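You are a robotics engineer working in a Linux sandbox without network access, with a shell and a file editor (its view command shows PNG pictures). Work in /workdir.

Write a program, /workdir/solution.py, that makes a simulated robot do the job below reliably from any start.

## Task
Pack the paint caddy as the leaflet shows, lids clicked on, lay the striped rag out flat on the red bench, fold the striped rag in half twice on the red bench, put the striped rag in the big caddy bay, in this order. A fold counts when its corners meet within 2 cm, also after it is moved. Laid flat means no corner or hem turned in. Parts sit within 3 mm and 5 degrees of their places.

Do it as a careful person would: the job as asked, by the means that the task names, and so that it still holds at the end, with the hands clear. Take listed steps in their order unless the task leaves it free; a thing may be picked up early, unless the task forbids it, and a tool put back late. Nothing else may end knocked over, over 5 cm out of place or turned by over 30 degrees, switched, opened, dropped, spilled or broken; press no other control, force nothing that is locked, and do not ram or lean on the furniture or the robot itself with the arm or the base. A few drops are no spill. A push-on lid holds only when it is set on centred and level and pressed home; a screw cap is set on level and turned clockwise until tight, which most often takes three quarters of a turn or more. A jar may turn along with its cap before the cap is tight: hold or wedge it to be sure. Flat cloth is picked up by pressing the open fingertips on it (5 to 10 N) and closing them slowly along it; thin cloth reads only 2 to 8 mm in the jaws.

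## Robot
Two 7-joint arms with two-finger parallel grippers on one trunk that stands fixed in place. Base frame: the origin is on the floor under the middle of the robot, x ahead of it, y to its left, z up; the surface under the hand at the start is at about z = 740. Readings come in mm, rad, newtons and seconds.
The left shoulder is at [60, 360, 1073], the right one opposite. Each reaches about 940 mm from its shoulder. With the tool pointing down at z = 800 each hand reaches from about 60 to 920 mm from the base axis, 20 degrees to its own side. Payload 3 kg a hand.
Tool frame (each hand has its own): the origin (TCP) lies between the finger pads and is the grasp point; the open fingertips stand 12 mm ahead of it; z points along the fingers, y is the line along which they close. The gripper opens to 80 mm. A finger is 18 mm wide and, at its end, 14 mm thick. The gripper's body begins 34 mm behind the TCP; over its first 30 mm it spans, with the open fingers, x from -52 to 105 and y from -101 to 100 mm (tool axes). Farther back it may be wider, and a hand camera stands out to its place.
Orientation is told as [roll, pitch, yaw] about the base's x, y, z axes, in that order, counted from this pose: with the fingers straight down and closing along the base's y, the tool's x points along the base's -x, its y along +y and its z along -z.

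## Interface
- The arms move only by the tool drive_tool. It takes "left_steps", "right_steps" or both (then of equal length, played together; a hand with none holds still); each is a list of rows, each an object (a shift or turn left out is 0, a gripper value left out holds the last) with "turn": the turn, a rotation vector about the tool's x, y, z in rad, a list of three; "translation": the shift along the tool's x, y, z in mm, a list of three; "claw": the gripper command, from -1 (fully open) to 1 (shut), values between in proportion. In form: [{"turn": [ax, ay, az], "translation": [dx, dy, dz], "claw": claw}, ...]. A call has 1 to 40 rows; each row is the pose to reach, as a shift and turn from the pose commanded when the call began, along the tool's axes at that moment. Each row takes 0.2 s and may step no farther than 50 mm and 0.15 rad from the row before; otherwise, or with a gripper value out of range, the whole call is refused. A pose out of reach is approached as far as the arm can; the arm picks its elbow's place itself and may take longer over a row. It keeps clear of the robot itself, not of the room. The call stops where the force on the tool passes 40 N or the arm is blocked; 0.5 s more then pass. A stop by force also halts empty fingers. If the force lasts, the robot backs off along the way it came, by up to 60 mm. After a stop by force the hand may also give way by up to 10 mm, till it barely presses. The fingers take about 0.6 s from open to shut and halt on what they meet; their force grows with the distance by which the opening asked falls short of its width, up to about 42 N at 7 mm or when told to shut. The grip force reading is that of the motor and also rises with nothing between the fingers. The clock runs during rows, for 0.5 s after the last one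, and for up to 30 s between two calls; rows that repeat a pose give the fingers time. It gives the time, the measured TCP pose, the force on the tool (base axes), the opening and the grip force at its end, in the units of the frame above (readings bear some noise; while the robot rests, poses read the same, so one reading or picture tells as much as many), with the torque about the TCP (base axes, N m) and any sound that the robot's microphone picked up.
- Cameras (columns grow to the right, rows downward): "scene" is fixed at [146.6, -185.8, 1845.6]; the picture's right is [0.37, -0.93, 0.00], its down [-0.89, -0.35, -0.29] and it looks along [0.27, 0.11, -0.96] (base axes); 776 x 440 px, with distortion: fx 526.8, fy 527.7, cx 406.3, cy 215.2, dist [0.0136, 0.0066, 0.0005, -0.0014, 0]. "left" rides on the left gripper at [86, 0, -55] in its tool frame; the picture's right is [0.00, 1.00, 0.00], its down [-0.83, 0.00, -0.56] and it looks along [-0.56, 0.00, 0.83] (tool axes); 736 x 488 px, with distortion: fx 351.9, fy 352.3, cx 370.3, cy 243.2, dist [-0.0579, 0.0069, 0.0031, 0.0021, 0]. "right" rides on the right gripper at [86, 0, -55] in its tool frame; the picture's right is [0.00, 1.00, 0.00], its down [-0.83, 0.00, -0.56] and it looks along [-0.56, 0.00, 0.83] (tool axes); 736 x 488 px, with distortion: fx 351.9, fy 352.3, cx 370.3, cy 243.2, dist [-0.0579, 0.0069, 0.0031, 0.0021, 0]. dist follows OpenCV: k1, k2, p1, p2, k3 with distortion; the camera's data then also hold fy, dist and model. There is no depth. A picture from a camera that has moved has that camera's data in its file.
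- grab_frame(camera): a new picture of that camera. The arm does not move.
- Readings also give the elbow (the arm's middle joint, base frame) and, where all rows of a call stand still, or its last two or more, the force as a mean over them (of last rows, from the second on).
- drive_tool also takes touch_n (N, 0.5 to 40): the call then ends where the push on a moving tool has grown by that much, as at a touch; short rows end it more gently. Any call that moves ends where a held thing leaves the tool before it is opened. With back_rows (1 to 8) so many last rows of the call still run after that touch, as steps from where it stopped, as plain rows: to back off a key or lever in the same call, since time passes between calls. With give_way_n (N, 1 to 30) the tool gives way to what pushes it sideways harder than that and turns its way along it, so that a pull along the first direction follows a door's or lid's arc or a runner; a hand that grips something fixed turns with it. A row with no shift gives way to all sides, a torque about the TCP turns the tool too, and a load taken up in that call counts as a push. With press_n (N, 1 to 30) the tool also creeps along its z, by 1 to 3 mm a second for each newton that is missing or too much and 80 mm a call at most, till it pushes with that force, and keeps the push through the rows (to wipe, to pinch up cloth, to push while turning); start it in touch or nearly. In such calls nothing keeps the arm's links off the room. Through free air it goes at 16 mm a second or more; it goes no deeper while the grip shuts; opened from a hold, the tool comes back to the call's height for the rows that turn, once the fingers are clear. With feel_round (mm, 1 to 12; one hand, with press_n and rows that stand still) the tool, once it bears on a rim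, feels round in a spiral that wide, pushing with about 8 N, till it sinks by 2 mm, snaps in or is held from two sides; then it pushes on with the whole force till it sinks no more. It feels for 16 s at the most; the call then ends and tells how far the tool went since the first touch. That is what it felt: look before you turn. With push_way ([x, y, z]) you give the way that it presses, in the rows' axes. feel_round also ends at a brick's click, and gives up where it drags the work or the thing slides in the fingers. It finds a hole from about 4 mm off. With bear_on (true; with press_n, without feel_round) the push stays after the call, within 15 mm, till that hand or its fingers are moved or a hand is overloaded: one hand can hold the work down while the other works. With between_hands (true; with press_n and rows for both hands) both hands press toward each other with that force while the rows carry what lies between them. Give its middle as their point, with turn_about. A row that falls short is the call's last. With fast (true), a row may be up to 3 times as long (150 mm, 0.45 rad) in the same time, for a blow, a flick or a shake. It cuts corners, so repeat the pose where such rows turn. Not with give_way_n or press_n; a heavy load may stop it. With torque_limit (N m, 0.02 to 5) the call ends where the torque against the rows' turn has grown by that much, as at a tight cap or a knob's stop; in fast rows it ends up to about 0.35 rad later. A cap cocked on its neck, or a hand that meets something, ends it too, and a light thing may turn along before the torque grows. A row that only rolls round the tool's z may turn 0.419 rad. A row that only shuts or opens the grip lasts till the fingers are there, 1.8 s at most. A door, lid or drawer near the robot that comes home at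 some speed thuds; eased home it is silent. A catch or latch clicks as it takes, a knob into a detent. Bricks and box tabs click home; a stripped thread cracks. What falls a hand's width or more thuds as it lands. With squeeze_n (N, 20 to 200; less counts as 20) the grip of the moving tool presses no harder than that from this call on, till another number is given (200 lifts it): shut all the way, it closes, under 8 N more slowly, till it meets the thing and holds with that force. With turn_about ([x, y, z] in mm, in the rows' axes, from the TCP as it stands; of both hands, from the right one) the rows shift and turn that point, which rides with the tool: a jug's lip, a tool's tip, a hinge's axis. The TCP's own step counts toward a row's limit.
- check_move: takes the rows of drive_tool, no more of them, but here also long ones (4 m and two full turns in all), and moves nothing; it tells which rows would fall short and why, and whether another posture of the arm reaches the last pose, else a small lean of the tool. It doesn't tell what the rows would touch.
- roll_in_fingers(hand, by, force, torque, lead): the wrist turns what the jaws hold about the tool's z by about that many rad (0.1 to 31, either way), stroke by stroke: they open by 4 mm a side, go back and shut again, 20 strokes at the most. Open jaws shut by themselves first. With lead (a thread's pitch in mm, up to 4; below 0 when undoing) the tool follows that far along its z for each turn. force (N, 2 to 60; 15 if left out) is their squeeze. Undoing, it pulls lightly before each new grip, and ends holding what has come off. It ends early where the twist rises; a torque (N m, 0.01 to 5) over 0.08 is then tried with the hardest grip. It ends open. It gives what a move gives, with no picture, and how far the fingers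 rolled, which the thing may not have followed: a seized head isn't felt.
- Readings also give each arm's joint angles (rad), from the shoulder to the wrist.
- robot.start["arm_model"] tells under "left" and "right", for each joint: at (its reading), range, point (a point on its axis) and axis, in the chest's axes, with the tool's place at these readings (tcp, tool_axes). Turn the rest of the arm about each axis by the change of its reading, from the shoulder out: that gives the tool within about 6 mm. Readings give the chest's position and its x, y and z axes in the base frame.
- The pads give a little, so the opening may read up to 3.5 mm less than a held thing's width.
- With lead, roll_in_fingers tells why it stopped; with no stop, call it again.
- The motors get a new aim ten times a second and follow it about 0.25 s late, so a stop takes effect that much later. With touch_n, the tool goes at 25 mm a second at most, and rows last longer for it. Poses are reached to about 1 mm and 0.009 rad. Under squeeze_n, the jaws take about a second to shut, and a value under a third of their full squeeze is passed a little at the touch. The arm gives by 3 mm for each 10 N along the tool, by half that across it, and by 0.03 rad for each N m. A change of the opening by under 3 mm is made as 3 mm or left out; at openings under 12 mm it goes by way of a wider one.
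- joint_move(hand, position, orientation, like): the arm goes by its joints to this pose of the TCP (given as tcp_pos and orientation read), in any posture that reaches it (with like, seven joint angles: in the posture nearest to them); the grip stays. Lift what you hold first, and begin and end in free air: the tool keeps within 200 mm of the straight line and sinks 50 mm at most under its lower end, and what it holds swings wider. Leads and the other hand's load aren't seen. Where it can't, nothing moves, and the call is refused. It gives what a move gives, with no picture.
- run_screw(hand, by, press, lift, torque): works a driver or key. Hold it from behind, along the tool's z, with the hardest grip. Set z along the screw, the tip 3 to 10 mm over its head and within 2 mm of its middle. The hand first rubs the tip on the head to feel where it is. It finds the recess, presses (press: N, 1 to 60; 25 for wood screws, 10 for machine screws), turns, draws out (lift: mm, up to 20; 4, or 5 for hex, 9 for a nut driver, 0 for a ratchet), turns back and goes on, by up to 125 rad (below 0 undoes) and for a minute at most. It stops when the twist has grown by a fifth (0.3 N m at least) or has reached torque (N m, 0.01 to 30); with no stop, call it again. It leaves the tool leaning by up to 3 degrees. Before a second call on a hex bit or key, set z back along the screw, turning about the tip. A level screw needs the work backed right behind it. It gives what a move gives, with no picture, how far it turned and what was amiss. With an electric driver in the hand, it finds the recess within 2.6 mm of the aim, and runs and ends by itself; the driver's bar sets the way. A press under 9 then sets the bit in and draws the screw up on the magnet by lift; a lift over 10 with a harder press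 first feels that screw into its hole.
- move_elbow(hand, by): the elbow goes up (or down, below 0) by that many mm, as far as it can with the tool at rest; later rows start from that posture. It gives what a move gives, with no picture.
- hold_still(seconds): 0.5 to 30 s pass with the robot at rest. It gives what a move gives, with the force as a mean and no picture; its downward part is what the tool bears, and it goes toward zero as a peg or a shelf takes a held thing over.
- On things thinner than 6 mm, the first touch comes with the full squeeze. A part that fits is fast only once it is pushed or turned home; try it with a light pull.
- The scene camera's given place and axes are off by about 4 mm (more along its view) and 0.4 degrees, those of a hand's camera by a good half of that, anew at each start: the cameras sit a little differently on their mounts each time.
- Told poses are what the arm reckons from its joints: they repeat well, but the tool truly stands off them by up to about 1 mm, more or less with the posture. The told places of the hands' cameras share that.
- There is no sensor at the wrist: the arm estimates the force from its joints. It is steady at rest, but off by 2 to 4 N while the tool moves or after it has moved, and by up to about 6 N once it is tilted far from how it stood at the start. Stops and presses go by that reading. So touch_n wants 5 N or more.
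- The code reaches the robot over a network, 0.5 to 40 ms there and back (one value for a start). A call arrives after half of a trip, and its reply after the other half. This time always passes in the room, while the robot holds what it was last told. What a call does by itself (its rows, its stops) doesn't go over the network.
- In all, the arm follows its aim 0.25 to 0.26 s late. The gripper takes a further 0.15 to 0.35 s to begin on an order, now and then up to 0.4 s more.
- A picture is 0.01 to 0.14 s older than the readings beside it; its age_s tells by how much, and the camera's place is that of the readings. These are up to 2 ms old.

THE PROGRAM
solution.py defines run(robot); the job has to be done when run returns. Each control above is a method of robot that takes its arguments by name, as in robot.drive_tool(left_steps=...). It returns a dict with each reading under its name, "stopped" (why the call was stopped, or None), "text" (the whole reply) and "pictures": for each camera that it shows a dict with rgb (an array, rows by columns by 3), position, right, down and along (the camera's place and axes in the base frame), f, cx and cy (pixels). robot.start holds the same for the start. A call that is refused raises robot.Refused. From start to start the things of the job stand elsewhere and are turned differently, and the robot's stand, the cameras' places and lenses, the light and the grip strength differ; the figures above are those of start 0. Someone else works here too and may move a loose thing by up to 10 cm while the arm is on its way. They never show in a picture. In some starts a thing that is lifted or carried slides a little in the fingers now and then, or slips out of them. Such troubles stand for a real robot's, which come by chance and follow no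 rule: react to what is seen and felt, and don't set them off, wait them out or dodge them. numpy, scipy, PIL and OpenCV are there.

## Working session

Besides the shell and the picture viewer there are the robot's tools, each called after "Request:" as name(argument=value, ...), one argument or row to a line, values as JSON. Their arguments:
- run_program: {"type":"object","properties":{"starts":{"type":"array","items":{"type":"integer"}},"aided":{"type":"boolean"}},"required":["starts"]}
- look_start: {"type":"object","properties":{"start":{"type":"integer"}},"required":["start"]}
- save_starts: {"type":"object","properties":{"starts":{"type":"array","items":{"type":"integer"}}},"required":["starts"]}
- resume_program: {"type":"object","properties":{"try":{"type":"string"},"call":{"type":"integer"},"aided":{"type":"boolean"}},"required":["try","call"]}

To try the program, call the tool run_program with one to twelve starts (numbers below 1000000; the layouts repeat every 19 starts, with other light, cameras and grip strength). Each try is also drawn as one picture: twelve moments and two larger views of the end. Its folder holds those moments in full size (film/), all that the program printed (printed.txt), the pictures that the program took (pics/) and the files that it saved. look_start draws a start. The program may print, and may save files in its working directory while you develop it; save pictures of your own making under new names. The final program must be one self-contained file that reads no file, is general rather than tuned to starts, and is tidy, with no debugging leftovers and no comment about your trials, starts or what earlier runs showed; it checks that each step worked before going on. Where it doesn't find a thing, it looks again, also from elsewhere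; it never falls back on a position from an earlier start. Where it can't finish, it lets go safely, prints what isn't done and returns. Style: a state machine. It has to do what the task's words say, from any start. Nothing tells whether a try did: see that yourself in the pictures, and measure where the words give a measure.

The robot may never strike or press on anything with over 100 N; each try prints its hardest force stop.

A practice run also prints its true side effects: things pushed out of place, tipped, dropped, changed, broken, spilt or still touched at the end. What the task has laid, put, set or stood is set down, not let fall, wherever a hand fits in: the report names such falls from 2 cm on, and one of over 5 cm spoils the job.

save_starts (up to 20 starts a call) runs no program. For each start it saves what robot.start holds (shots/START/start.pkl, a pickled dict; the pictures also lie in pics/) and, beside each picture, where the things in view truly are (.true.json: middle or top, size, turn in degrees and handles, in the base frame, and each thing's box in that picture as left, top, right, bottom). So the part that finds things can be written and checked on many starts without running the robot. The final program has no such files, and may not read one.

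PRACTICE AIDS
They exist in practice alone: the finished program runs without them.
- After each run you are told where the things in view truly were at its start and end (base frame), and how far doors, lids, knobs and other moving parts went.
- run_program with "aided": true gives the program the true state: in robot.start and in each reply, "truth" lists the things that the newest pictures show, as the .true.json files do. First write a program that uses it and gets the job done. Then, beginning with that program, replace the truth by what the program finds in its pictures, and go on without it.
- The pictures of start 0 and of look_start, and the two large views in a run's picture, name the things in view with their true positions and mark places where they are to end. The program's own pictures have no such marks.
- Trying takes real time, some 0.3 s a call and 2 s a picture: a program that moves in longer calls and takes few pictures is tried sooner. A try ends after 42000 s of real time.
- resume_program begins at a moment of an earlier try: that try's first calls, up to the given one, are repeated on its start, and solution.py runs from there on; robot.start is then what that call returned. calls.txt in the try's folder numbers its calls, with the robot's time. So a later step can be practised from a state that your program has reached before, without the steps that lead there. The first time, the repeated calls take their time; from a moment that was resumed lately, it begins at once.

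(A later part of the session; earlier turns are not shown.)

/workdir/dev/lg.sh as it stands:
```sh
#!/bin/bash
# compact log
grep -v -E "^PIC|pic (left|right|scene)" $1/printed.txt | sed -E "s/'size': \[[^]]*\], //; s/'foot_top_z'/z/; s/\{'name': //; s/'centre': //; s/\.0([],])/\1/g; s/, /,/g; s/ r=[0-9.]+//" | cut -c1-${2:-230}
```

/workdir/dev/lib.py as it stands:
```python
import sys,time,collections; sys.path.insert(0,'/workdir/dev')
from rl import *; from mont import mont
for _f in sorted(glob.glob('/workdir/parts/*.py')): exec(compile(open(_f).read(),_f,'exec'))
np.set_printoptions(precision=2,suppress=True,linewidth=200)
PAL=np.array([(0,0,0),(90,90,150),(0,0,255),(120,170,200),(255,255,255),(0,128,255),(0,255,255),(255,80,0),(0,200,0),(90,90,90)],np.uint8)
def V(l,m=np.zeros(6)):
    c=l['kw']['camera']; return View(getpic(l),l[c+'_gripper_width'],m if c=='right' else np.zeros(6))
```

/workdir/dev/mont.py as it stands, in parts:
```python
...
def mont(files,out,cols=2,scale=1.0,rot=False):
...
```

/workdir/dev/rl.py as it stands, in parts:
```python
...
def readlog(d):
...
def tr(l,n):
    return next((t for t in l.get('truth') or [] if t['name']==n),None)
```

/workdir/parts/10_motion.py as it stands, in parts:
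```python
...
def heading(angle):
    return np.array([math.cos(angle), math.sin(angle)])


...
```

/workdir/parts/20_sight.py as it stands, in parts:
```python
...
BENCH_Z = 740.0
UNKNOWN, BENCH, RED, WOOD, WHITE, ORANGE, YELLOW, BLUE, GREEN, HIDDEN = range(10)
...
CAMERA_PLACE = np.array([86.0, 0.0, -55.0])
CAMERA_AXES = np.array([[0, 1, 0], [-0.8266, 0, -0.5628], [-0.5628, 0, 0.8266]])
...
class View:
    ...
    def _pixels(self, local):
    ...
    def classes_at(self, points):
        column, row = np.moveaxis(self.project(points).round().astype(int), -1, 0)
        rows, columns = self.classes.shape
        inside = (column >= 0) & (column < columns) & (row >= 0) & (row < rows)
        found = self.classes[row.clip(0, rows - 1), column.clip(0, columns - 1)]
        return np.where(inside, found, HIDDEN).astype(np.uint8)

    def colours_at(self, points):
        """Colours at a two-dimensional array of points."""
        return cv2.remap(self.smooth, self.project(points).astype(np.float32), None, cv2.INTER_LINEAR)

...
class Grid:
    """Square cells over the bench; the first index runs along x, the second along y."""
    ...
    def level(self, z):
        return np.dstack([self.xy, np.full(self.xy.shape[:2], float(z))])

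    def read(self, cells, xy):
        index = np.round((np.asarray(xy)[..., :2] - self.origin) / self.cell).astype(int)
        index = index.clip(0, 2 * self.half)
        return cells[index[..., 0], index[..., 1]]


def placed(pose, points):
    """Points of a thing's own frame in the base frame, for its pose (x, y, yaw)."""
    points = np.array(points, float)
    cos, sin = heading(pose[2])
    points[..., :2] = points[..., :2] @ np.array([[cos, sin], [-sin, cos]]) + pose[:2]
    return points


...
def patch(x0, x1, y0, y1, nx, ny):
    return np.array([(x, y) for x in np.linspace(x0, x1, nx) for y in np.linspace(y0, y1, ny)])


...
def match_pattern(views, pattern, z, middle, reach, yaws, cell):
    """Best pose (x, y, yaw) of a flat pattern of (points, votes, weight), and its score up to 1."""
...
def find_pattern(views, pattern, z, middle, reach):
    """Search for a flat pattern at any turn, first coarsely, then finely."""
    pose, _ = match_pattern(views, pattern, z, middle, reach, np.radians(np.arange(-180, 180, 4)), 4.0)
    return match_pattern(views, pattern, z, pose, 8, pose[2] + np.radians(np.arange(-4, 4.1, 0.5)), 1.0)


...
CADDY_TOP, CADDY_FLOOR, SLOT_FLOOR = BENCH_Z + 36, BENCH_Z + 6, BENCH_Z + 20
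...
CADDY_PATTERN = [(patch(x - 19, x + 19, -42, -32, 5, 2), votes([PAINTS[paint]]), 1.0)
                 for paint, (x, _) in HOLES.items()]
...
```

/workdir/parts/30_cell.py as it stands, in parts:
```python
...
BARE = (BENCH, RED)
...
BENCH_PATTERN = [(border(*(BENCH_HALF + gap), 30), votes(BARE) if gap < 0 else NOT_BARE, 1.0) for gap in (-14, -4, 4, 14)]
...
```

Request:
run_program(
  starts=[1,2,3,4,5,6,9,12],
  aided=true,
)

```text
start 1: the program ran to its end; ended at 41 s after 48 calls; force stops 0; side effects: none; picture: runs/005_start1/film.png
truly, at the start (base frame, mm): green sample pot middle [631.0, 400.0, 771.0], turned -92.0 degrees; blue sample pot middle [524.0, 255.0, 771.0], turned -157.0 degrees; yellow sample pot middle [427.0, 444.0, 771.0], turned 98.0 degrees; orange sample pot middle [537.0, 433.0, 771.0], turned 160.0 degrees; sash brush middle [528.0, -28.0, 748.0], turned -82.0 degrees; green pot lid middle [311.0, 297.0, 747.0], turned -93.0 degrees; blue pot lid middle [353.0, 16.0, 747.0], turned 166.0 degrees; yellow pot lid middle [422.0, 313.0, 747.0], turned 36.0 degrees; orange pot lid middle [395.0, 158.0, 747.0], turned 141.0 degrees; striped rag middle [640.0, 79.0, 759.0], its own corners [[523.0, 75.0, 741.0], [598.0, 146.0, 741.0], [760.0, 135.0, 741.0], [674.0, -33.0, 741.0]], 25% lying open; red bench top [620.0, -25.0, 740.0], turned -90.0 degrees; big caddy bay top [465.0, -231.0, 746.0], turned -90.0 degrees; leaflet middle [794.0, -333.0, 873.0], turned -100.0 degrees; paint caddy middle [465.0, -300.0, 758.0], turned -90.0 degrees
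truly, at the end (base frame, mm): green sample pot middle [631.0, 400.0, 771.0], turned -92.0 degrees; blue sample pot middle [524.0, 255.0, 771.0], turned -157.0 degrees; yellow sample pot middle [427.0, 444.0, 771.0], turned 98.0 degrees; orange sample pot middle [537.0, 433.0, 771.0], turned 160.0 degrees; sash brush middle [528.0, -28.0, 748.0], turned -82.0 degrees; green pot lid middle [311.0, 297.0, 747.0], turned -93.0 degrees; blue pot lid middle [353.0, 16.0, 747.0], turned 166.0 degrees; yellow pot lid middle [422.0, 313.0, 747.0], turned 36.0 degrees; orange pot lid middle [395.0, 158.0, 747.0], turned 141.0 degrees; striped rag middle [640.0, 79.0, 759.0], its own corners [[523.0, 75.0, 741.0], [598.0, 146.0, 741.0], [760.0, 135.0, 741.0], [674.0, -33.0, 741.0]], 25% lying open; red bench top [620.0, -25.0, 740.0], turned -90.0 degrees; big caddy bay top [465.0, -231.0, 746.0], turned -90.0 degrees; leaflet middle [794.0, -333.0, 873.0], turned -100.0 degrees

start 2: the program ran to its end; ended at 372 s after 308 calls; force stops 1, the hardest at 40 N; side effects: pc brush is still touched; picture: runs/005_start2/film.png
truly, at the start (base frame, mm): green sample pot middle [553.0, 485.0, 771.0], turned -116.0 degrees; blue sample pot middle [442.0, 314.0, 771.0], turned 169.0 degrees; yellow sample pot middle [570.0, 288.0, 771.0], turned -168.0 degrees; orange sample pot middle [464.0, 459.0, 771.0], turned -19.0 degrees; sash brush middle [495.0, 10.0, 748.0], turned -112.0 degrees; green pot lid middle [351.0, 315.0, 747.0], turned 71.0 degrees; blue pot lid middle [330.0, 97.0, 747.0], turned 6.0 degrees; orange pot lid middle [370.0, 209.0, 747.0], turned -10.0 degrees; striped rag middle [627.0, 158.0, 759.0], its own corners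 [[521.0, 162.0, 741.0], [625.0, 206.0, 741.0], [793.0, 192.0, 741.0], [614.0, 206.0, 794.0]], 23% lying open; red bench top [620.0, 25.0, 740.0], turned -90.0 degrees; big caddy bay top [465.0, -181.0, 746.0], turned -90.0 degrees; paint caddy middle [465.0, -250.0, 758.0], turned -90.0 degrees; leaflet middle [796.0, -240.0, 873.0], turned -98.0 degrees
truly, at the end (base frame, mm): green sample pot middle [363.0, -325.0, 777.0], turned -117.0 degrees; blue sample pot middle [430.0, -324.0, 777.0], turned 169.0 degrees; yellow sample pot middle [498.0, -326.0, 777.0], turned -169.0 degrees; orange sample pot middle [567.0, -324.0, 777.0], turned -19.0 degrees; sash brush middle [465.0, -288.0, 1063.0], turned -90.0 degrees; green pot lid middle [363.0, -325.0, 806.0], turned 71.0 degrees; blue pot lid middle [430.0, -324.0, 806.0], turned 6.0 degrees; yellow pot lid middle [498.0, -326.0, 806.0], turned 52.0 degrees; orange pot lid middle [567.0, -324.0, 806.0], turned -10.0 degrees; striped rag middle [627.0, 158.0, 759.0], its own corners [[521.0, 162.0, 741.0], [625.0, 206.0, 741.0], [793.0, 192.0, 741.0], [614.0, 206.0, 794.0]], 23% lying open; red bench top [620.0, 25.0, 740.0], turned -90.0 degrees; big caddy bay top [465.0, -181.0, 746.0], turned -90.0 degrees; paint caddy middle [465.0, -250.0, 758.0], turned -90.0 degrees; leaflet middle [796.0, -240.0, 873.0], turned -98.0 degrees

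start 3: the program ran to its end; ended at 383 s after 303 calls; force stops 0; side effects: pc brush is still touched; picture: runs/005_start3/film.png
truly, at the start (base frame, mm): green sample pot middle [781.0, 149.0, 771.0], turned 31.0 degrees; blue sample pot middle [662.0, 273.0, 771.0], turned 81.0 degrees; yellow sample pot middle [461.0, 351.0, 771.0], turned 9.0 degrees; orange sample pot middle [683.0, 396.0, 771.0], turned 23.0 degrees; sash brush middle [480.0, -120.0, 748.0], turned -95.0 degrees; green pot lid middle [471.0, 227.0, 747.0], turned -72.0 degrees; blue pot lid middle [413.0, 7.0, 747.0], turned 142.0 degrees; yellow pot lid middle [369.0, 367.0, 747.0], turned -109.0 degrees; orange pot lid middle [376.0, 132.0, 747.0], turned -89.0 degrees; striped rag middle [654.0, 35.0, 754.0], its own corners [[534.0, 38.0, 741.0], [630.0, 97.0, 741.0], [784.0, 94.0, 741.0], [808.0, -44.0, 745.0]], 28% lying open; red bench top [670.0, -75.0, 740.0], turned -90.0 degrees; big caddy bay top [515.0, -281.0, 746.0], turned -90.0 degrees; paint caddy middle [515.0, -350.0, 758.0], turned -90.0 degrees; leaflet middle [845.0, -353.0, 873.0], turned -98.0 degrees
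truly, at the end (base frame, mm): green sample pot middle [413.0, -425.0, 777.0], turned 32.0 degrees; blue sample pot middle [481.0, -424.0, 777.0], turned 80.0 degrees; yellow sample pot middle [549.0, -424.0, 777.0], turned 10.0 degrees; orange sample pot middle [617.0, -424.0, 777.0], turned 22.0 degrees; sash brush middle [514.0, -390.0, 1063.0], turned -90.0 degrees; green pot lid middle [413.0, -425.0, 806.0], turned -72.0 degrees; blue pot lid middle [481.0, -424.0, 806.0], turned 142.0 degrees; yellow pot lid middle [549.0, -424.0, 806.0], turned -112.0 degrees; orange pot lid middle [617.0, -424.0, 806.0], turned -89.0 degrees; striped rag middle [654.0, 35.0, 754.0], its own corners [[534.0, 38.0, 741.0], [630.0, 97.0, 741.0], [784.0, 94.0, 741.0], [808.0, -44.0, 745.0]], 28% lying open; red bench top [670.0, -75.0, 740.0], turned -90.0 degrees; big caddy bay top [515.0, -281.0, 746.0], turned -90.0 degrees; paint caddy middle [515.0, -350.0, 758.0], turned -90.0 degrees; leaflet middle [845.0, -353.0, 873.0], turned -98.0 degrees

start 4: the program ran to its end; ended at 373 s after 295 calls; force stops 0; side effects: pc brush is still touched; picture: runs/005_start4/film.png
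truly, at the start (base frame, mm): green sample pot middle [681.0, 237.0, 771.0], turned -92.0 degrees; blue sample pot middle [508.0, 75.0, 771.0], turned 86.0 degrees; yellow sample pot middle [443.0, 447.0, 771.0], turned -145.0 degrees; orange sample pot middle [589.0, 295.0, 771.0], turned -29.0 degrees; sash brush middle [582.0, -127.0, 748.0], turned -87.0 degrees; green pot lid middle [570.0, 171.0, 747.0], turned 64.0 degrees; blue pot lid middle [472.0, -10.0, 747.0], turned -112.0 degrees; yellow pot lid middle [438.0, 229.0, 747.0], turned 106.0 degrees; orange pot lid middle [617.0, 415.0, 747.0], turned -107.0 degrees; striped rag middle [681.0, 46.0, 756.0], its own corners [[561.0, 56.0, 741.0], [643.0, 109.0, 742.0], [836.0, 87.0, 741.0], [728.0, -31.0, 777.0]], 23% lying open; red bench top [720.0, -75.0, 740.0], turned -90.0 degrees; big caddy bay top [565.0, -281.0, 746.0], turned -90.0 degrees; paint caddy middle [565.0, -350.0, 758.0], turned -90.0 degrees; leaflet middle [850.0, -331.0, 873.0], turned -82.0 degrees
truly, at the end (base frame, mm): green sample pot middle [464.0, -426.0, 777.0], turned -92.0 degrees; blue sample pot middle [530.0, -425.0, 777.0], turned 86.0 degrees; yellow sample pot middle [601.0, -425.0, 777.0], turned -147.0 degrees; orange sample pot middle [668.0, -425.0, 777.0], turned -28.0 degrees; sash brush middle [565.0, -390.0, 1064.0], turned -89.0 degrees; green pot lid middle [464.0, -426.0, 806.0], turned 109.0 degrees; blue pot lid middle [530.0, -425.0, 806.0], turned -111.0 degrees; yellow pot lid middle [601.0, -425.0, 806.0], turned 106.0 degrees; orange pot lid middle [668.0, -425.0, 806.0], turned -106.0 degrees; striped rag middle [681.0, 46.0, 756.0], its own corners [[561.0, 56.0, 741.0], [643.0, 109.0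, 742.0], [836.0, 87.0, 741.0], [728.0, -31.0, 777.0]], 23% lying open; red bench top [720.0, -75.0, 740.0], turned -90.0 degrees; big caddy bay top [565.0, -281.0, 746.0], turned -90.0 degrees; paint caddy middle [565.0, -350.0, 758.0], turned -90.0 degrees; leaflet middle [850.0, -331.0, 873.0], turned -82.0 degrees

start 5: the program ran to its end; ended at 255 s after 198 calls; force stops 0; side effects: pc brush is still touched; picture: runs/005_start5/film.png
truly, at the start (base frame, mm): green sample pot middle [407.0, 326.0, 771.0], turned -139.0 degrees; blue sample pot middle [515.0, 496.0, 771.0], turned -39.0 degrees; yellow sample pot middle [701.0, 390.0, 771.0], turned -10.0 degrees; orange sample pot middle [664.0, 276.0, 771.0], turned -111.0 degrees; sash brush middle [525.0, -55.0, 748.0], turned 75.0 degrees; green pot lid middle [538.0, 240.0, 747.0], turned -62.0 degrees; blue pot lid middle [489.0, 83.0, 747.0], turned 46.0 degrees; yellow pot lid middle [530.0, 371.0, 747.0], turned -18.0 degrees; orange pot lid middle [428.0, 214.0, 747.0], turned -62.0 degrees; striped rag middle [681.0, 96.0, 756.0], its own corners [[561.0, 106.0, 741.0], [642.0, 159.0, 742.0], [836.0, 137.0, 741.0], [728.0, 19.0, 777.0]], 23% lying open; red bench top [720.0, -25.0, 740.0], turned -90.0 degrees; big caddy bay top [565.0, -231.0, 746.0], turned -90.0 degrees; paint caddy middle [565.0, -300.0, 758.0], turned -90.0 degrees; leaflet middle [921.0, -228.0, 873.0], turned -97.0 degrees
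truly, at the end (base frame, mm): green sample pot middle [463.0, -375.0, 777.0], turned -140.0 degrees; blue sample pot middle [532.0, -374.0, 777.0], turned -37.0 degrees; yellow sample pot middle [601.0, -375.0, 777.0], turned -11.0 degrees; orange sample pot middle [668.0, -375.0, 777.0], turned -111.0 degrees; sash brush middle [567.0, -340.0, 1236.0], turned -90.0 degrees; green pot lid middle [463.0, -375.0, 806.0], turned -73.0 degrees; blue pot lid middle [532.0, -374.0, 806.0], turned 46.0 degrees; yellow pot lid middle [601.0, -375.0, 806.0], turned -19.0 degrees; orange pot lid middle [668.0, -375.0, 806.0], turned -63.0 degrees; striped rag middle [681.0, 96.0, 756.0], its own corners [[561.0, 106.0, 741.0], [642.0, 159.0, 742.0], [836.0, 137.0, 741.0], [728.0, 19.0, 777.0]], 23% lying open; red bench top [720.0, -25.0, 740.0], turned -90.0 degrees; big caddy bay top [565.0, -231.0, 746.0], turned -90.0 degrees

start 6: the program ran to its end; ended at 264 s after 214 calls; force stops 0; side effects: pc brush is still touched; picture: runs/005_start6/film.png
truly, at the start (base frame, mm): green sample pot middle [560.0, 497.0, 771.0], turned -17.0 degrees; blue sample pot middle [488.0, 310.0, 771.0], turned 176.0 degrees; yellow sample pot middle [393.0, 546.0, 771.0], turned 97.0 degrees; orange sample pot middle [431.0, 393.0, 771.0], turned 54.0 degrees; sash brush middle [586.0, 66.0, 748.0], turned 97.0 degrees; green pot lid middle [649.0, 396.0, 747.0], turned 71.0 degrees; blue pot lid middle [378.0, 99.0, 747.0], turned -68.0 degrees; yellow pot lid middle [523.0, 396.0, 747.0], turned -10.0 degrees; orange pot lid middle [427.0, 216.0, 747.0], turned -110.0 degrees; striped rag middle [631.0, 196.0, 756.0], its own corners [[511.0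, 206.0, 741.0], [593.0, 259.0, 742.0], [786.0, 237.0, 741.0], [678.0, 119.0, 777.0]], 23% lying open; red bench top [670.0, 75.0, 740.0], turned -90.0 degrees; big caddy bay top [515.0, -131.0, 746.0], turned -90.0 degrees; leaflet middle [803.0, -259.0, 873.0], turned -82.0 degrees; paint caddy middle [515.0, -200.0, 758.0], turned -90.0 degrees
truly, at the end (base frame, mm): green sample pot middle [413.0, -276.0, 777.0], turned -16.0 degrees; blue sample pot middle [481.0, -274.0, 777.0], turned 176.0 degrees; yellow sample pot middle [550.0, -275.0, 777.0], turned 99.0 degrees; orange sample pot middle [616.0, -275.0, 777.0], turned 55.0 degrees; sash brush middle [522.0, -292.0, 1239.0], turned -89.0 degrees; green pot lid middle [413.0, -276.0, 806.0], turned 76.0 degrees; blue pot lid middle [481.0, -274.0, 806.0], turned -69.0 degrees; yellow pot lid middle [550.0, -275.0, 806.0], turned -9.0 degrees; orange pot lid middle [616.0, -275.0, 806.0], turned -109.0 degrees; striped rag middle [631.0, 196.0, 756.0], its own corners [[511.0, 206.0, 741.0], [593.0, 259.0, 742.0], [786.0, 237.0, 741.0], [678.0, 119.0, 777.0]], 23% lying open; red bench top [670.0, 75.0, 740.0], turned -90.0 degrees; big caddy bay top [515.0, -131.0, 746.0], turned -90.0 degrees

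start 9: the program ran to its end; ended at 295 s after 244 calls; force stops 0; side effects: none; picture: runs/005_start9/film.png
truly, at the start (base frame, mm): green sample pot middle [479.0, 191.0, 771.0], turned -9.0 degrees; blue sample pot middle [604.0, 316.0, 771.0], turned -62.0 degrees; yellow sample pot middle [380.0, 408.0, 771.0], turned -61.0 degrees; orange sample pot middle [456.0, 80.0, 771.0], turned 76.0 degrees; sash brush middle [486.0, -114.0, 748.0], turned -90.0 degrees; green pot lid middle [582.0, 219.0, 747.0], turned -164.0 degrees; blue pot lid middle [461.0, -21.0, 747.0], turned -41.0 degrees; yellow pot lid middle [524.0, 443.0, 747.0], turned -158.0 degrees; orange pot lid middle [459.0, 313.0, 747.0], turned 36.0 degrees; striped rag middle [631.0, 46.0, 756.0], its own corners [[511.0, 56.0, 741.0], [593.0, 109.0, 742.0], [786.0, 87.0, 741.0], [678.0, -31.0, 777.0]], 23% lying open; red bench top [670.0, -75.0, 740.0], turned -90.0 degrees; big caddy bay top [515.0, -281.0, 746.0], turned -90.0 degrees; leaflet middle [778.0, -428.0, 873.0], turned -91.0 degrees; paint caddy middle [515.0, -350.0, 758.0], turned -90.0 degrees
truly, at the end (base frame, mm): green sample pot middle [412.0, -423.0, 777.0], turned -10.0 degrees; blue sample pot middle [480.0, -423.0, 777.0], turned -61.0 degrees; yellow sample pot middle [550.0, -425.0, 777.0], turned -59.0 degrees; orange sample pot middle [618.0, -425.0, 777.0], turned 77.0 degrees; sash brush middle [515.0, -487.0, 768.0], turned -90.0 degrees; green pot lid middle [412.0, -423.0, 806.0], turned 173.0 degrees; blue pot lid middle [480.0, -423.0, 806.0], turned -40.0 degrees; yellow pot lid middle [550.0, -425.0, 806.0], turned -158.0 degrees; orange pot lid middle [618.0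, -425.0, 806.0], turned 36.0 degrees; striped rag middle [631.0, 46.0, 756.0], its own corners [[511.0, 56.0, 741.0], [593.0, 109.0, 742.0], [786.0, 87.0, 741.0], [678.0, -31.0, 777.0]], 23% lying open; big caddy bay top [515.0, -280.0, 746.0], turned -90.0 degrees; leaflet middle [778.0, -428.0, 873.0], turned -91.0 degrees; paint caddy middle [515.0, -349.0, 758.0], turned -90.0 degrees

start 12: the program ran to its end; ended at 401 s after 336 calls; force stops 0; side effects: pc brush is still touched; picture: runs/005_start12/film.png
truly, at the start (base frame, mm): green sample pot middle [500.0, 158.0, 771.0], turned -104.0 degrees; blue sample pot middle [618.0, 233.0, 771.0], turned 66.0 degrees; yellow sample pot middle [598.0, 116.0, 771.0], turned -61.0 degrees; orange sample pot middle [497.0, 266.0, 771.0], turned -168.0 degrees; sash brush middle [562.0, -145.0, 748.0], turned -86.0 degrees; green pot lid middle [463.0, 66.0, 747.0], turned -178.0 degrees; blue pot lid middle [382.0, -3.0, 747.0], turned -178.0 degrees; yellow pot lid middle [382.0, 168.0, 747.0], turned -109.0 degrees; orange pot lid middle [391.0, 294.0, 747.0], turned -88.0 degrees; striped rag middle [616.0, -42.0, 755.0], its own corners [[494.0, -19.0, 741.0], [579.0, 28.0, 741.0], [743.0, 23.0, 741.0], [742.0, -171.0, 741.0]], 29% lying open; red bench top [670.0, -125.0, 740.0], turned -90.0 degrees; big caddy bay top [515.0, -331.0, 746.0], turned -90.0 degrees; paint caddy middle [515.0, -400.0, 758.0], turned -90.0 degrees; leaflet middle [852.0, -313.0, 873.0], turned -94.0 degrees
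truly, at the end (base frame, mm): green sample pot middle [412.0, -475.0, 777.0], turned -104.0 degrees; blue sample pot middle [482.0, -475.0, 777.0], turned 64.0 degrees; yellow sample pot middle [549.0, -475.0, 777.0], turned -60.0 degrees; orange sample pot middle [618.0, -476.0, 777.0], turned -169.0 degrees; sash brush middle [511.0, -442.0, 1063.0], turned -90.0 degrees; green pot lid middle [412.0, -475.0, 806.0], turned -156.0 degrees; blue pot lid middle [482.0, -475.0, 806.0], turned -179.0 degrees; yellow pot lid middle [549.0, -475.0, 806.0], turned -109.0 degrees; orange pot lid middle [618.0, -476.0, 806.0], turned -88.0 degrees; striped rag middle [616.0, -43.0, 754.0], its own corners [[497.0, -21.0, 741.0], [579.0, 28.0, 741.0], [743.0, 23.0, 741.0], [751.0, -173.0, 741.0]], 31% lying open; red bench top [670.0, -125.0, 740.0], turned -90.0 degrees; big caddy bay top [515.0, -331.0, 746.0], turned -90.0 degrees; paint caddy middle [515.0, -400.0, 758.0], turned -90.0 degrees; leaflet middle [852.0, -313.0, 873.0], turned -94.0 degrees
```

```bash
cd /workdir; for s in 1 2 3 4 5 6 9 12; do echo "--- $s"; grep -E "SETBACK|CRASH|REFUSED|^real|MOUNTS|Error" runs/005_start$s/printed.txt | cut -c1-250 | uniq -c; grep "^==" runs/005_start$s/printed.txt | grep -v CHOOSE | awk '{printf "%s ", $2}' | cut -c1-400; echo; done; dev/lg.sh runs/005_start9 200 | sed -n 1,45p
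```

```text
--- 1
      8 SETBACK SURVEY: the bench, the caddy or the leaflet is not to be seen
      1 real 173
SURVEY RECOVER SURVEY RECOVER SURVEY RECOVER SURVEY RECOVER SURVEY RECOVER SURVEY RECOVER SURVEY RECOVER SURVEY 

--- 2
      1 SETBACK LAY_BRUSH: the move was stopped (stopped in row 6 (right hand): the held thing left the tool; the commanded pose is now the measured one)
      3 SETBACK LAY_BRUSH: the caddy is not to be seen
      1 SETBACK SET_DOWN: the move was stopped (stopped in row 2 (right hand): the force on the tool passed its limit at 40 N (the readings are from after the stop); the commanded pose is now the measured one)
      3 SETBACK LAY_BRUSH: the caddy is not to be seen
      1 real 1396
SURVEY PICK SET_DOWN PICK SEAT_POT PICK SET_DOWN PICK SEAT_POT PICK SET_DOWN PICK SEAT_POT PICK SET_DOWN PICK SEAT_POT PICK SET_DOWN PICK FIT_LID PICK FIT_LID PICK FIT_LID PICK SET_DOWN PICK FIT_LID PICK LAY_BRUSH RECOVER SURVEY SEARCH PICK LAY_BRUSH RECOVER SET_DOWN PICK LAY_BRUSH RECOVER SET_DOWN PICK LAY_BRUSH RECOVER SET_DOWN RECOVER SET_DOWN PICK LAY_BRUSH RECOVER SET_DOWN PICK LAY_BRUSH RECO

--- 3
      8 SETBACK LAY_BRUSH: the caddy is not to be seen
      1 real 1381
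SURVEY PICK SET_DOWN PICK SEAT_POT PICK SET_DOWN PICK SEAT_POT PICK SET_DOWN PICK SEAT_POT PICK SET_DOWN PICK SEAT_POT PICK FIT_LID PICK FIT_LID PICK FIT_LID PICK SET_DOWN PICK FIT_LID PICK LAY_BRUSH RECOVER SET_DOWN PICK LAY_BRUSH RECOVER SET_DOWN PICK LAY_BRUSH RECOVER SET_DOWN PICK LAY_BRUSH RECOVER SET_DOWN PICK LAY_BRUSH RECOVER SET_DOWN PICK LAY_BRUSH RECOVER SET_DOWN PICK LAY_BRUSH RECOVER 

--- 4
      8 SETBACK LAY_BRUSH: the caddy is not to be seen
      1 real 1404
SURVEY PICK SEAT_POT PICK SET_DOWN PICK SEAT_POT PICK SET_DOWN PICK SEAT_POT PICK SET_DOWN PICK SEAT_POT PICK FIT_LID PICK FIT_LID PICK FIT_LID PICK SET_DOWN PICK FIT_LID PICK LAY_BRUSH RECOVER SET_DOWN PICK LAY_BRUSH RECOVER SET_DOWN PICK LAY_BRUSH RECOVER SET_DOWN PICK LAY_BRUSH RECOVER SET_DOWN PICK LAY_BRUSH RECOVER SET_DOWN PICK LAY_BRUSH RECOVER SET_DOWN PICK LAY_BRUSH RECOVER SET_DOWN PICK 

--- 5
      1 SETBACK LAY_BRUSH: the caddy is not to be seen
      7 SETBACK SET_DOWN: there is no room to set the brush down
      1 real 871
SURVEY PICK SET_DOWN PICK SEAT_POT PICK SET_DOWN PICK SEAT_POT PICK SET_DOWN PICK SEAT_POT PICK SET_DOWN PICK SEAT_POT PICK FIT_LID PICK FIT_LID PICK FIT_LID PICK SET_DOWN PICK FIT_LID PICK LAY_BRUSH RECOVER SET_DOWN RECOVER SET_DOWN RECOVER SET_DOWN RECOVER SET_DOWN RECOVER SET_DOWN RECOVER SET_DOWN RECOVER SET_DOWN 

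--- 6
      1 SETBACK LAY_BRUSH: the caddy is not to be seen
      7 SETBACK SET_DOWN: there is no room to set the brush down
      1 real 913
SURVEY PICK SET_DOWN PICK SEAT_POT PICK SET_DOWN PICK SEAT_POT PICK SET_DOWN PICK SEAT_POT PICK SET_DOWN PICK SEAT_POT PICK FIT_LID PICK FIT_LID PICK SET_DOWN PICK FIT_LID PICK SET_DOWN PICK FIT_LID PICK LAY_BRUSH RECOVER SET_DOWN RECOVER SET_DOWN RECOVER SET_DOWN RECOVER SET_DOWN RECOVER SET_DOWN RECOVER SET_DOWN RECOVER SET_DOWN 

--- 9
      1 SETBACK LAY_BRUSH: the caddy is not where it had been seen
      1 SETBACK LAY_BRUSH: the caddy is not to be seen
      1 MOUNTS {'right': array([-2.44787890e+00,  1.80860341e+00,  1.15369582e+00, -3.15870409e-03,
      1 real 1016
SURVEY PICK SEAT_POT PICK SEAT_POT PICK SET_DOWN PICK SEAT_POT PICK SET_DOWN PICK SEAT_POT PICK FIT_LID PICK FIT_LID PICK SET_DOWN PICK FIT_LID PICK SET_DOWN PICK FIT_LID PICK LAY_BRUSH RECOVER SET_DOWN PICK LAY_BRUSH RECOVER SET_DOWN PICK LAY_BRUSH TRIM_BRUSH CHECK_CADDY READ_RAG 

--- 12
      1 SETBACK SEAT_POT: the caddy is not where it had been seen
      1 SETBACK SEAT_POT: the move was stopped (stopped in row 4 (right hand): the held thing left the tool; the commanded pose is now the measured one)
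      2 SETBACK SEAT_POT: the caddy is not where it had been seen
      1 SETBACK FIT_LID: the caddy is not where it had been seen
      3 SETBACK LAY_BRUSH: the caddy is not to be seen
      1 real 1536
SURVEY PICK SEAT_POT PICK SEAT_POT PICK SEAT_POT PICK SET_DOWN PICK SEAT_POT RECOVER SET_DOWN PICK SEAT_POT RECOVER SURVEY SEARCH PICK SEAT_POT RECOVER SET_DOWN PICK SEAT_POT RECOVER SET_DOWN PICK SEAT_POT PICK FIT_LID RECOVER SET_DOWN PICK FIT_LID PICK FIT_LID PICK FIT_LID PICK SET_DOWN PICK FIT_LID PICK LAY_BRUSH RECOVER SET_DOWN PICK LAY_BRUSH RECOVER SET_DOWN PICK LAY_BRUSH 

== SURVEY None
  #1 t=2.3 L8 [590.1,150.6,1189.8] o[-0.002,0.75,0.002] F[1.7,0.6,-0.3] w79.9 R8 [599.5,-380.2,1189.8] o[0.002,0.8,-0.003] F[2.8,0.9,0.8] w79.9  
  #4 t=4.1 L6 [569.8,360.6,1179.4] o[0,0.405,0] F[2.7,1.1,-1.5] w79.9 R6 [510.3,-219.8,1179.6] o[0,0.405,-0.002] F[0.3,-1.4,0.3] w79.9  
  #7 t=10.3 L11 [399.3,680.5,999.9] o[-0.005,0.002,0.504] F[1.6,-1.7,-0.8] w79.9 R11 [480.1,-412.1,1014.7] o[0.001,0.351,0.705] F[0.5,0.9,0.4] w79.9  
  #9 t=12.4 R8 [446.2,-395,919.6] o[0.003,0,-0.091] F[0.4,0.2,0.9] w79.9  
  #11 t=14.6 R8 [487.4,-390.7,985.8] o[-0.004,0.349,-0.894] F[-0.7,-0.1,-0.5] w79.9  
== CHOOSE None
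== PICK ('pot','orange')
  #13 t=18.0 R12 [455.8,79.5,829.2] o[0,0.002,0.001] F[-0.2,-0.5,0.1] w79.9  
  #15 t=18.8 R1 [456.2,79.7,817.6] o[0,0.002,0] F[0,0.4,0.8] w79.9  
  #16 t=20.5 R2 [456,79.8,787.3] o[0,0.002,0] F[-1,-0.2,0.8] w79.9 {'touch_n': 9} 
  #18 t=22.0 R2 [455.9,79.7,787.2] o[0,0.002,0] F[-0.7,-0.2,0.8] w51.3  
== SEAT_POT ('pot','orange')
  #19 t=25.4 R14 [617.4,-424.3,837.9] o[0,0.002,0] F[-1.3,0.6,-1.3] w51.3  
  #21 t=26.1 R1 [616.9,-424.8,830.3] o[0,0.002,0] F[0.4,0.4,-1.3] w51.3  
  #22 t=28.6 R3 [617.3,-424.3,793.1] o[0,0,0] F[-1.2,-0.6,-0.9] w51.3 {'touch_n': 8} ["stopped in row 3 (right hand): the force on the tool changed by as much as was asked; the commanded pose now lies
  #23 t=29.7 R1 [617.3,-424.3,793.1] o[0,0,0.001] F[-1.4,-0.7,-0.6] w71.4  
  #24 t=30.8 R3 [616.6,-424.3,852.1] o[0,0.002,0] F[0.1,-0.8,-0.5] w71.4  
== CHOOSE ('pot','orange')
== PICK ('pot','green')
  #26 t=34.4 R15 [480.7,190.8,829.7] o[-0.002,0.002,0] F[-2.6,0.8,0.9] w79.9  
  #28 t=35.1 R1 [477.6,190,818.2] o[0,0,0] F[-0.4,0.1,0.8] w79.9  
  #29 t=36.9 R2 [477.7,190.4,786.3] o[0,0.002,0] F[-1,0.3,-0.5] w79.9 {'touch_n': 9} 
  #31 t=38.4 R2 [477.7,190.4,786.5] o[0,0.002,0] F[-0.9,-0.5,-0.2] w51.3  
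== SEAT_POT ('pot','green')
  #32 t=42.2 R16 [410.6,-425.4,836.7] o[0,0.005,0.003] F[-0.5,0.3,-1] w51.3  
  #34 t=42.9 R1 [412.1,-424.5,829.3] o[0,0.005,0.003] F[-0.6,0.3,-1.8] w51.3  
  #35 t=45.3 R3 [412.3,-425.4,792.2] o[0,0.003,0.003] F[0.2,0.8,0.3] w51.3 {'touch_n': 8} ["stopped in row 3 (right hand): the force on the tool changed by as much as was asked; the commanded pose now
  #36 t=46.4 R1 [412.3,-425.4,792.2] o[0,0.005,0.005] F[0.5,1.3,0.2] w71.1  
  #37 t=47.5 R3 [411.8,-424.8,851.5] o[0,0.003,0.003] F[-0.8,-0.3,0] w71.1  
== CHOOSE ('pot','green')
== PICK ('pot','yellow')
  #39 t=49.9 L9 [382.6,407.7,830.8] o[-0.002,-0.002,0.009] F[1.7,1.1,-1.1] w79.9 R9 [559.5,-399.3,1070.1] o[0.452,0.35,0.003] F[-2.5,-0.9,-2] w71.1  
  #41 t=50.7 L1 [383.1,406.7,818.6] o[-0.004,0,0] F[1.8,2.7,0.6] w79.9  
  #42 t=52.4 L2 [382.2,406.4,788.2] o[-0.004,0,0] F[2.3,0.4,0.3] w79.9 {'touch_n': 9} 
  #44 t=53.9 L2 [382.2,406.6,787.9] o[-0.004,0,0] F[1.9,0.1,-0.3] w51.7  
== SET_DOWN ('pot','yellow')
  #46 t=56.5 L10 [410,67.2,811.8] o[-0.007,0,0.003] F[0.6,0.8,-0.4] w51.7  
  #48 t=58.5 L2 [409.8,67.5,787.8] o[-0.007,0,0.003] F[-0.3,-1,0.1] w51.7 {'touch_n': 6} ["stopped in row 2 (left hand): the force on the tool changed by as much as was asked; the commanded pose now l
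  #49 t=59.4 L1 [409.8,67.5,787.8] o[-0.007,0,0.003] F[-0.4,-0.9,-1] w71.7  
  #50 t=60.5 L3 [409.9,67.6,828.9] o[-0.007,0,0.003] F[1.4,2.7,-1.5] w71.7  
== PICK ('pot','yellow')
  #51 t=64.0 L15 [399.7,680.2,1000.4] o[-0.004,0.002,0.499] F[0.3,-1.5,-1.4] w71.7 R15 [407.2,68.3,830.2] o[0.005,0.002,0] F[-0.8,-0.4,0.6] w79.9  
  #53 t=64.8 R1 [405.8,67.2,818.6] o[0.007,0.002,0] F[-1.3,-0.8,-0.8] w79.9  
  #54 t=66.5 R2 [405.7,68.6,788.2] o[0.008,0.002,0.002] F[-0.5,0.6,-0.4] w79.9 {'touch_n': 9} 
```

```bash
cd /workdir && cat >> dev/rl.py <<'EOF'
def states(d):
    """pictures with the state they were taken in"""
    import re
    st={}; cur=''
    for line in open(d+'/printed.txt'):
        if line.startswith('=='): cur=line[3:].strip()
        m=re.match(r'\s+#(\d+) ',line)
        if m: st[int(m.group(1))]=cur
    return [(st.get(l['n'],''),l) for l in readlog(d) if l['call']=='grab_frame']
EOF
cat > dev/t2.py <<'EOF'
exec(open('/workdir/dev/lib.py').read())
S=states('runs/005_start1'); ims=[]
views=[V(l) for _,l in S[:4]]
print(match_pattern(views, BENCH_PATTERN, BENCH_Z, (650, 0), 300,np.radians(np.arange(-16, 16.1, 1)), 4.0))
print(find_pattern(views[1::2], CADDY_PATTERN, CADDY_TOP, (620,-25), 520))
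for v in (views[1],views[3],views[2]): ims+=[v.rgb[::-1,::-1,::-1],PAL[v.classes][::-1,::-1]]
S=[l for s,l in states('runs/005_start3') if s.startswith('LAY_BRUSH')]
for l in S[:2]: v=V(l); ims+=[v.rgb[::-1,::-1,::-1],PAL[v.classes][::-1,::-1]]
S=[l for s,l in states('runs/005_start12') if s.startswith('SEAT_POT')]
for l in S[6:7]: v=V(l); ims+=[v.rgb[::-1,::-1,::-1],PAL[v.classes][::-1,::-1]]
mont(ims,'view/a.png',4,0.55)
EOF
python3 dev/t2.py
```

```text
(array([622., -24.,   0.]), 0.5136683583259583)
(array([ 465., -297.,    0.]), 0.4571198523044586)
```

View /workdir/view/a.png

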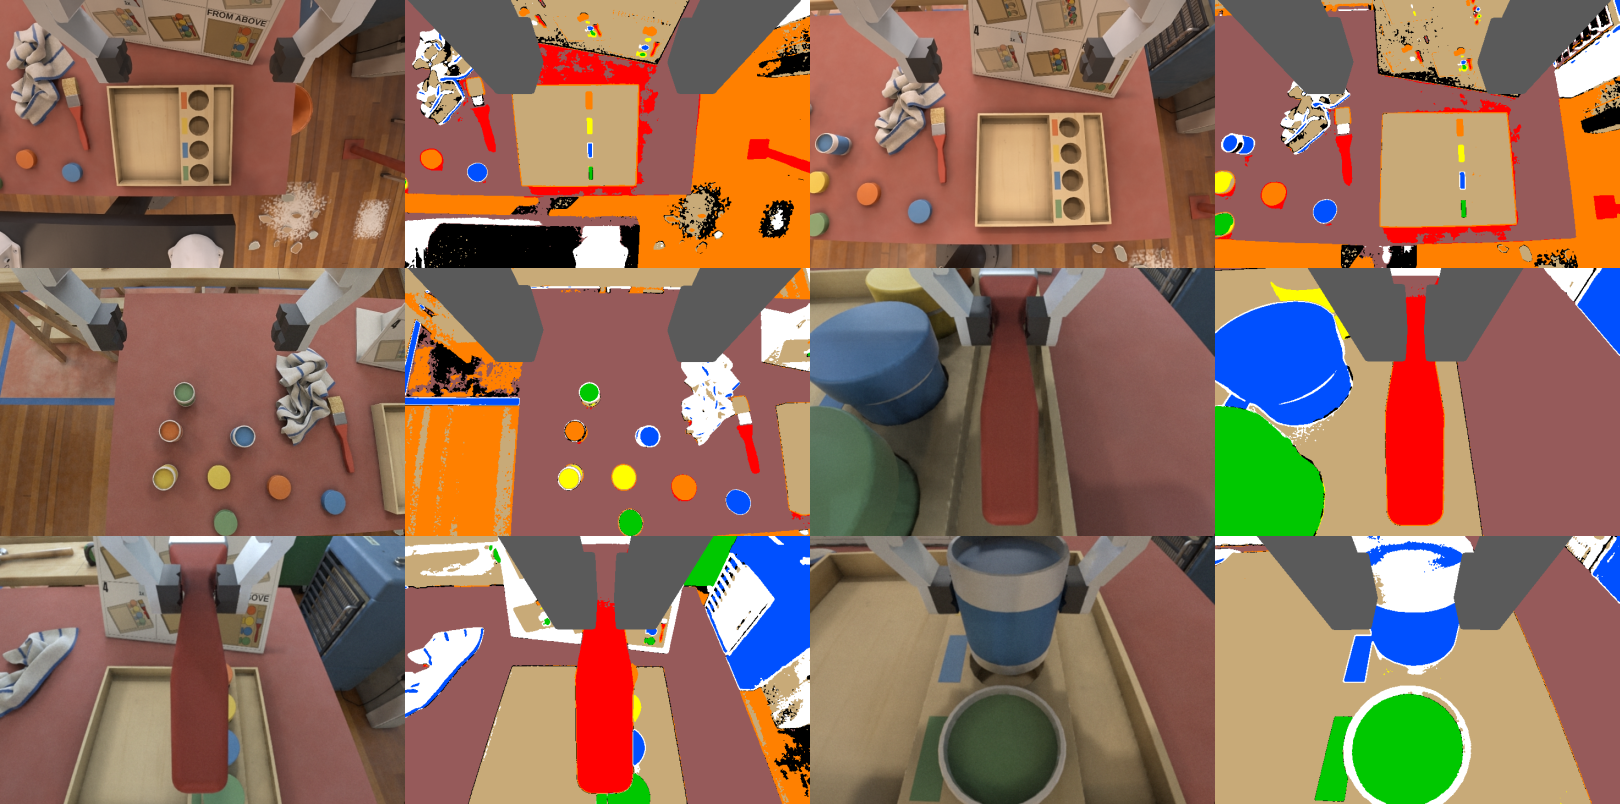

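```bash
cd /workdir && cat > dev/t2.py <<'EOF'
exec(open('/workdir/dev/lib.py').read())
def lr(c): c=np.log(c); return np.array([c[0]-c[1],c[2]-c[1]])
rows=[]
for s in (1,2,3,4,5,6,9,12):
    S=states(f'runs/005_start{s}')
    for _,l in S[:4]:
        v=V(l); b=tr(l,'red bench')['top']; lf=tr(l,'leaflet'); cd=tr(l,'paint caddy')['centre']
        g=Grid(b[:2],600,6); P=g.level(740); m=(abs(P[...,:2]-b[:2])<(330,600)).all(2)&np.isin(v.classes_at(P),BARE)
        bench=np.median(v.colours_at(P)[m],0)
        yaw=math.radians(lf['yaw']+90); pose=np.array([*(np.array(lf['centre'][:2])-96*heading(yaw)),yaw])
        P=placed(pose,np.array([(x,y,740+10+1.9*x) for x,y in patch(10,100,-200,200,30,60)]))[None]; m=(v.classes_at(P)!=HIDDEN); c=v.colours_at(P)[m]
        paper=np.median(c[c[:,2]>np.percentile(c[:,2],60)],0) if len(c)>20 else np.full(3,np.nan)
        P=Grid(np.array(cd[:2])+(0,69),60,4).level(746); m=v.classes_at(P)!=HIDDEN; wood=np.median(v.colours_at(P)[m],0) if m.any() else np.full(3,np.nan)
        px=v._pixels((np.array([(9,sd*(40+y),z) for sd in(-1,1) for y,z in((14,-20),(18,-28))])-CAMERA_PLACE)@CAMERA_AXES.T).round().astype(int)
        sh=np.mean([v.smooth[min(r,487),c] for c,r in px],0)
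        rows.append([lr(x) for x in(bench,paper,wood,sh)])
        print(s,l['kw']['camera'][0],*rows[-1])
R=np.array(rows); print('mean',np.nanmean(R,0).ravel()); print('sd',np.nanstd(R,0).ravel())
for k,n in enumerate(('bench','paper','wood','shank')): print(n,np.round(np.nanstd(R-R[:,k:k+1],0),3).ravel().tolist())
EOF
python3 dev/t2.py 2>&1 | tail -40; dev/lg.sh runs/005_start2 220 | grep -B8 -A3 "passed its limit" | head -14
```

```text
Traceback (most recent call last):
  File "/workdir/dev/t2.py", line 7, in <module>
    v=V(l); b=tr(l,'red bench')['top']; lf=tr(l,'leaflet'); cd=tr(l,'paint caddy')['centre']
                                                               ~~~~~~~~~~~~~~~~~~~^^^^^^^^^^
TypeError: 'NoneType' object is not subscriptable
== LAY_BRUSH ('brush',None)
  #253 t=310.9 R14 [444.1,-386.9,813.4] o[-0.002,-0.002,0.005] F[-0.6,-1.5,1.6] w17.4  
  #255 t=313.1 R8 [444.9,-289.3,1069.9] o[-0.003,-0.005,0.005] F[0.2,0.6,-1.8] w17.4  
SETBACK LAY_BRUSH: the caddy is not to be seen
== RECOVER ('brush',None)
  #257 t=314.1 R2 [444.4,-288.8,1095.2] o[-0.003,-0.005,0.005] F[0.8,-1.7,-0.7] w17.4  
== SET_DOWN ('brush',None)
  #258 t=317.1 R12 [394.3,64.1,776.4] o[-0.001,-0.005,0.005] F[0.7,-0.8,-0.9] w17.4  
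  #260 t=318.8 R2 [395.1,63.9,755.1] o[-0.003,-0.005,0.005] F[1.5,-0.8,-0.4] w17.4 {'touch_n': 6} ['stops so far: 1,the hardest at 40 N','stopped in row 2 (right hand): the force on the tool passed its limit at 40 N (the
SETBACK SET_DOWN: the move was stopped (stopped in row 2 (right hand): the force on the tool passed its limit at 40 N (the readings are from after the stop); the commanded pose is now the measured one)
== RECOVER ('brush',None)
  #261 t=319.7 R2 [395.3,63.5,780.1] o[-0.003,-0.005,0.005] F[0,0.5,-1.2] w17.4  ['stops so far: 1,the hardest at 40 N']
== SET_DOWN ('brush',None)
```

```bash
cd /workdir && sed -i "s/cd=tr(l,'paint caddy')\['centre'\]/cd=np.array(b)+(-155,-275,0)/" dev/t2.py && python3 dev/t2.py 2>&1 | tail -40
```

```text
1 l [ 0.46 -0.13] [ 0.07 -0.11] [ 0.11 -0.27] [ 0.04 -0.07]
1 r [ 0.57 -0.19] [ 0.17 -0.17] [ 0.21 -0.32] [ 0.11 -0.09]
1 l [ 0.44 -0.12] [ 0.08 -0.12] [ 0.12 -0.28] [ 0.03 -0.06]
1 r [ 0.55 -0.18] [ 0.17 -0.16] [ 0.2  -0.32] [ 0.11 -0.09]
2 l [ 0.48 -0.13] [ 0.09 -0.11] [ 0.15 -0.27] [ 0.06 -0.07]
2 r [ 0.52 -0.14] [ 0.11 -0.12] [ 0.17 -0.29] [ 0.06 -0.03]
2 l [ 0.47 -0.12] [ 0.1  -0.12] [ 0.15 -0.27] [ 0.04 -0.04]
2 r [ 0.51 -0.14] [ 0.1  -0.12] [ 0.17 -0.28] [ 0.05 -0.05]
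3 l [ 0.48 -0.11] [ 0.11 -0.13] [ 0.15 -0.25] [ 0.06 -0.06]
3 r [ 0.42 -0.07] [ 0.02 -0.08] [ 0.08 -0.21] [-0.03  0.01]
3 l [ 0.48 -0.1 ] [ 0.09 -0.09] [ 0.16 -0.27] [ 0.06 -0.06]
3 r [ 0.41 -0.07] [ 0.02 -0.05] [ 0.08 -0.21] [-0.06  0.05]
4 l [ 0.46 -0.14] [ 0.05 -0.11] [ 0.13 -0.28] [ 0.03 -0.07]
4 r [ 0.49 -0.12] [ 0.08 -0.09] [ 0.15 -0.27] [ 0.03 -0.03]
4 l [ 0.43 -0.11] [ 0.05 -0.1 ] [ 0.13 -0.29] [-0.01 -0.03]
4 r [ 0.47 -0.12] [ 0.07 -0.08] [ 0.15 -0.26] [0.   0.01]
5 l [ 0.45 -0.1 ] [ 0.14 -0.33] [ 0.11 -0.25] [ 0.04 -0.06]
5 r [ 0.46 -0.09] [nan nan] [ 0.11 -0.24] [ 0.02 -0.01]
5 l [ 0.44 -0.09] [ 0.07 -0.08] [ 0.12 -0.24] [ 0.01 -0.02]
5 r [ 0.45 -0.09] [ 0.07 -0.08] [ 0.11 -0.23] [0.   0.02]
6 l [ 0.45 -0.1 ] [ 0.05 -0.06] [ 0.12 -0.24] [ 0.04 -0.03]
6 r [ 0.45 -0.1 ] [ 0.04 -0.07] [ 0.1  -0.24] [-0.03  0.02]
6 l [ 0.44 -0.08] [ 0.07 -0.09] [ 0.13 -0.25] [ 0.01 -0.  ]
6 r [ 0.44 -0.09] [ 0.04 -0.06] [ 0.09 -0.23] [-0.03  0.03]
9 l [ 0.5  -0.13] [ 0.11 -0.13] [ 0.17 -0.28] [ 0.1  -0.08]
9 r [ 0.51 -0.13] [ 0.09 -0.1 ] [ 0.15 -0.26] [ 0.04 -0.04]
9 l [ 0.48 -0.1 ] [nan nan] [ 0.14 -0.24] [ 0.06 -0.05]
9 r [ 0.47 -0.1 ] [ 0.08 -0.1 ] [ 0.15 -0.26] [ 0.02 -0.01]
12 l [ 0.45 -0.06] [ 0.07 -0.05] [ 0.11 -0.21] [ 0.04 -0.02]
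12 r [ 0.49 -0.14] [ 0.07 -0.11] [ 0.14 -0.27] [ 0.03 -0.03]
12 l [ 0.44 -0.06] [ 0.04 -0.03] [nan nan] [ 0.03 -0.  ]
12 r [ 0.48 -0.13] [ 0.07 -0.09] [ 0.14 -0.27] [ 0.01 -0.01]
mean [ 0.47 -0.11  0.08 -0.1   0.14 -0.26  0.03 -0.03]
sd [0.03 0.03 0.04 0.05 0.03 0.03 0.04 0.04]
bench [0.0, 0.0, 0.021, 0.046, 0.013, 0.01, 0.023, 0.027]
paper [0.021, 0.046, 0.0, 0.0, 0.021, 0.047, 0.019, 0.042]
wood [0.013, 0.01, 0.021, 0.047, 0.0, 0.0, 0.021, 0.026]
shank [0.023, 0.027, 0.019, 0.042, 0.021, 0.026, 0.0, 0.0]
```

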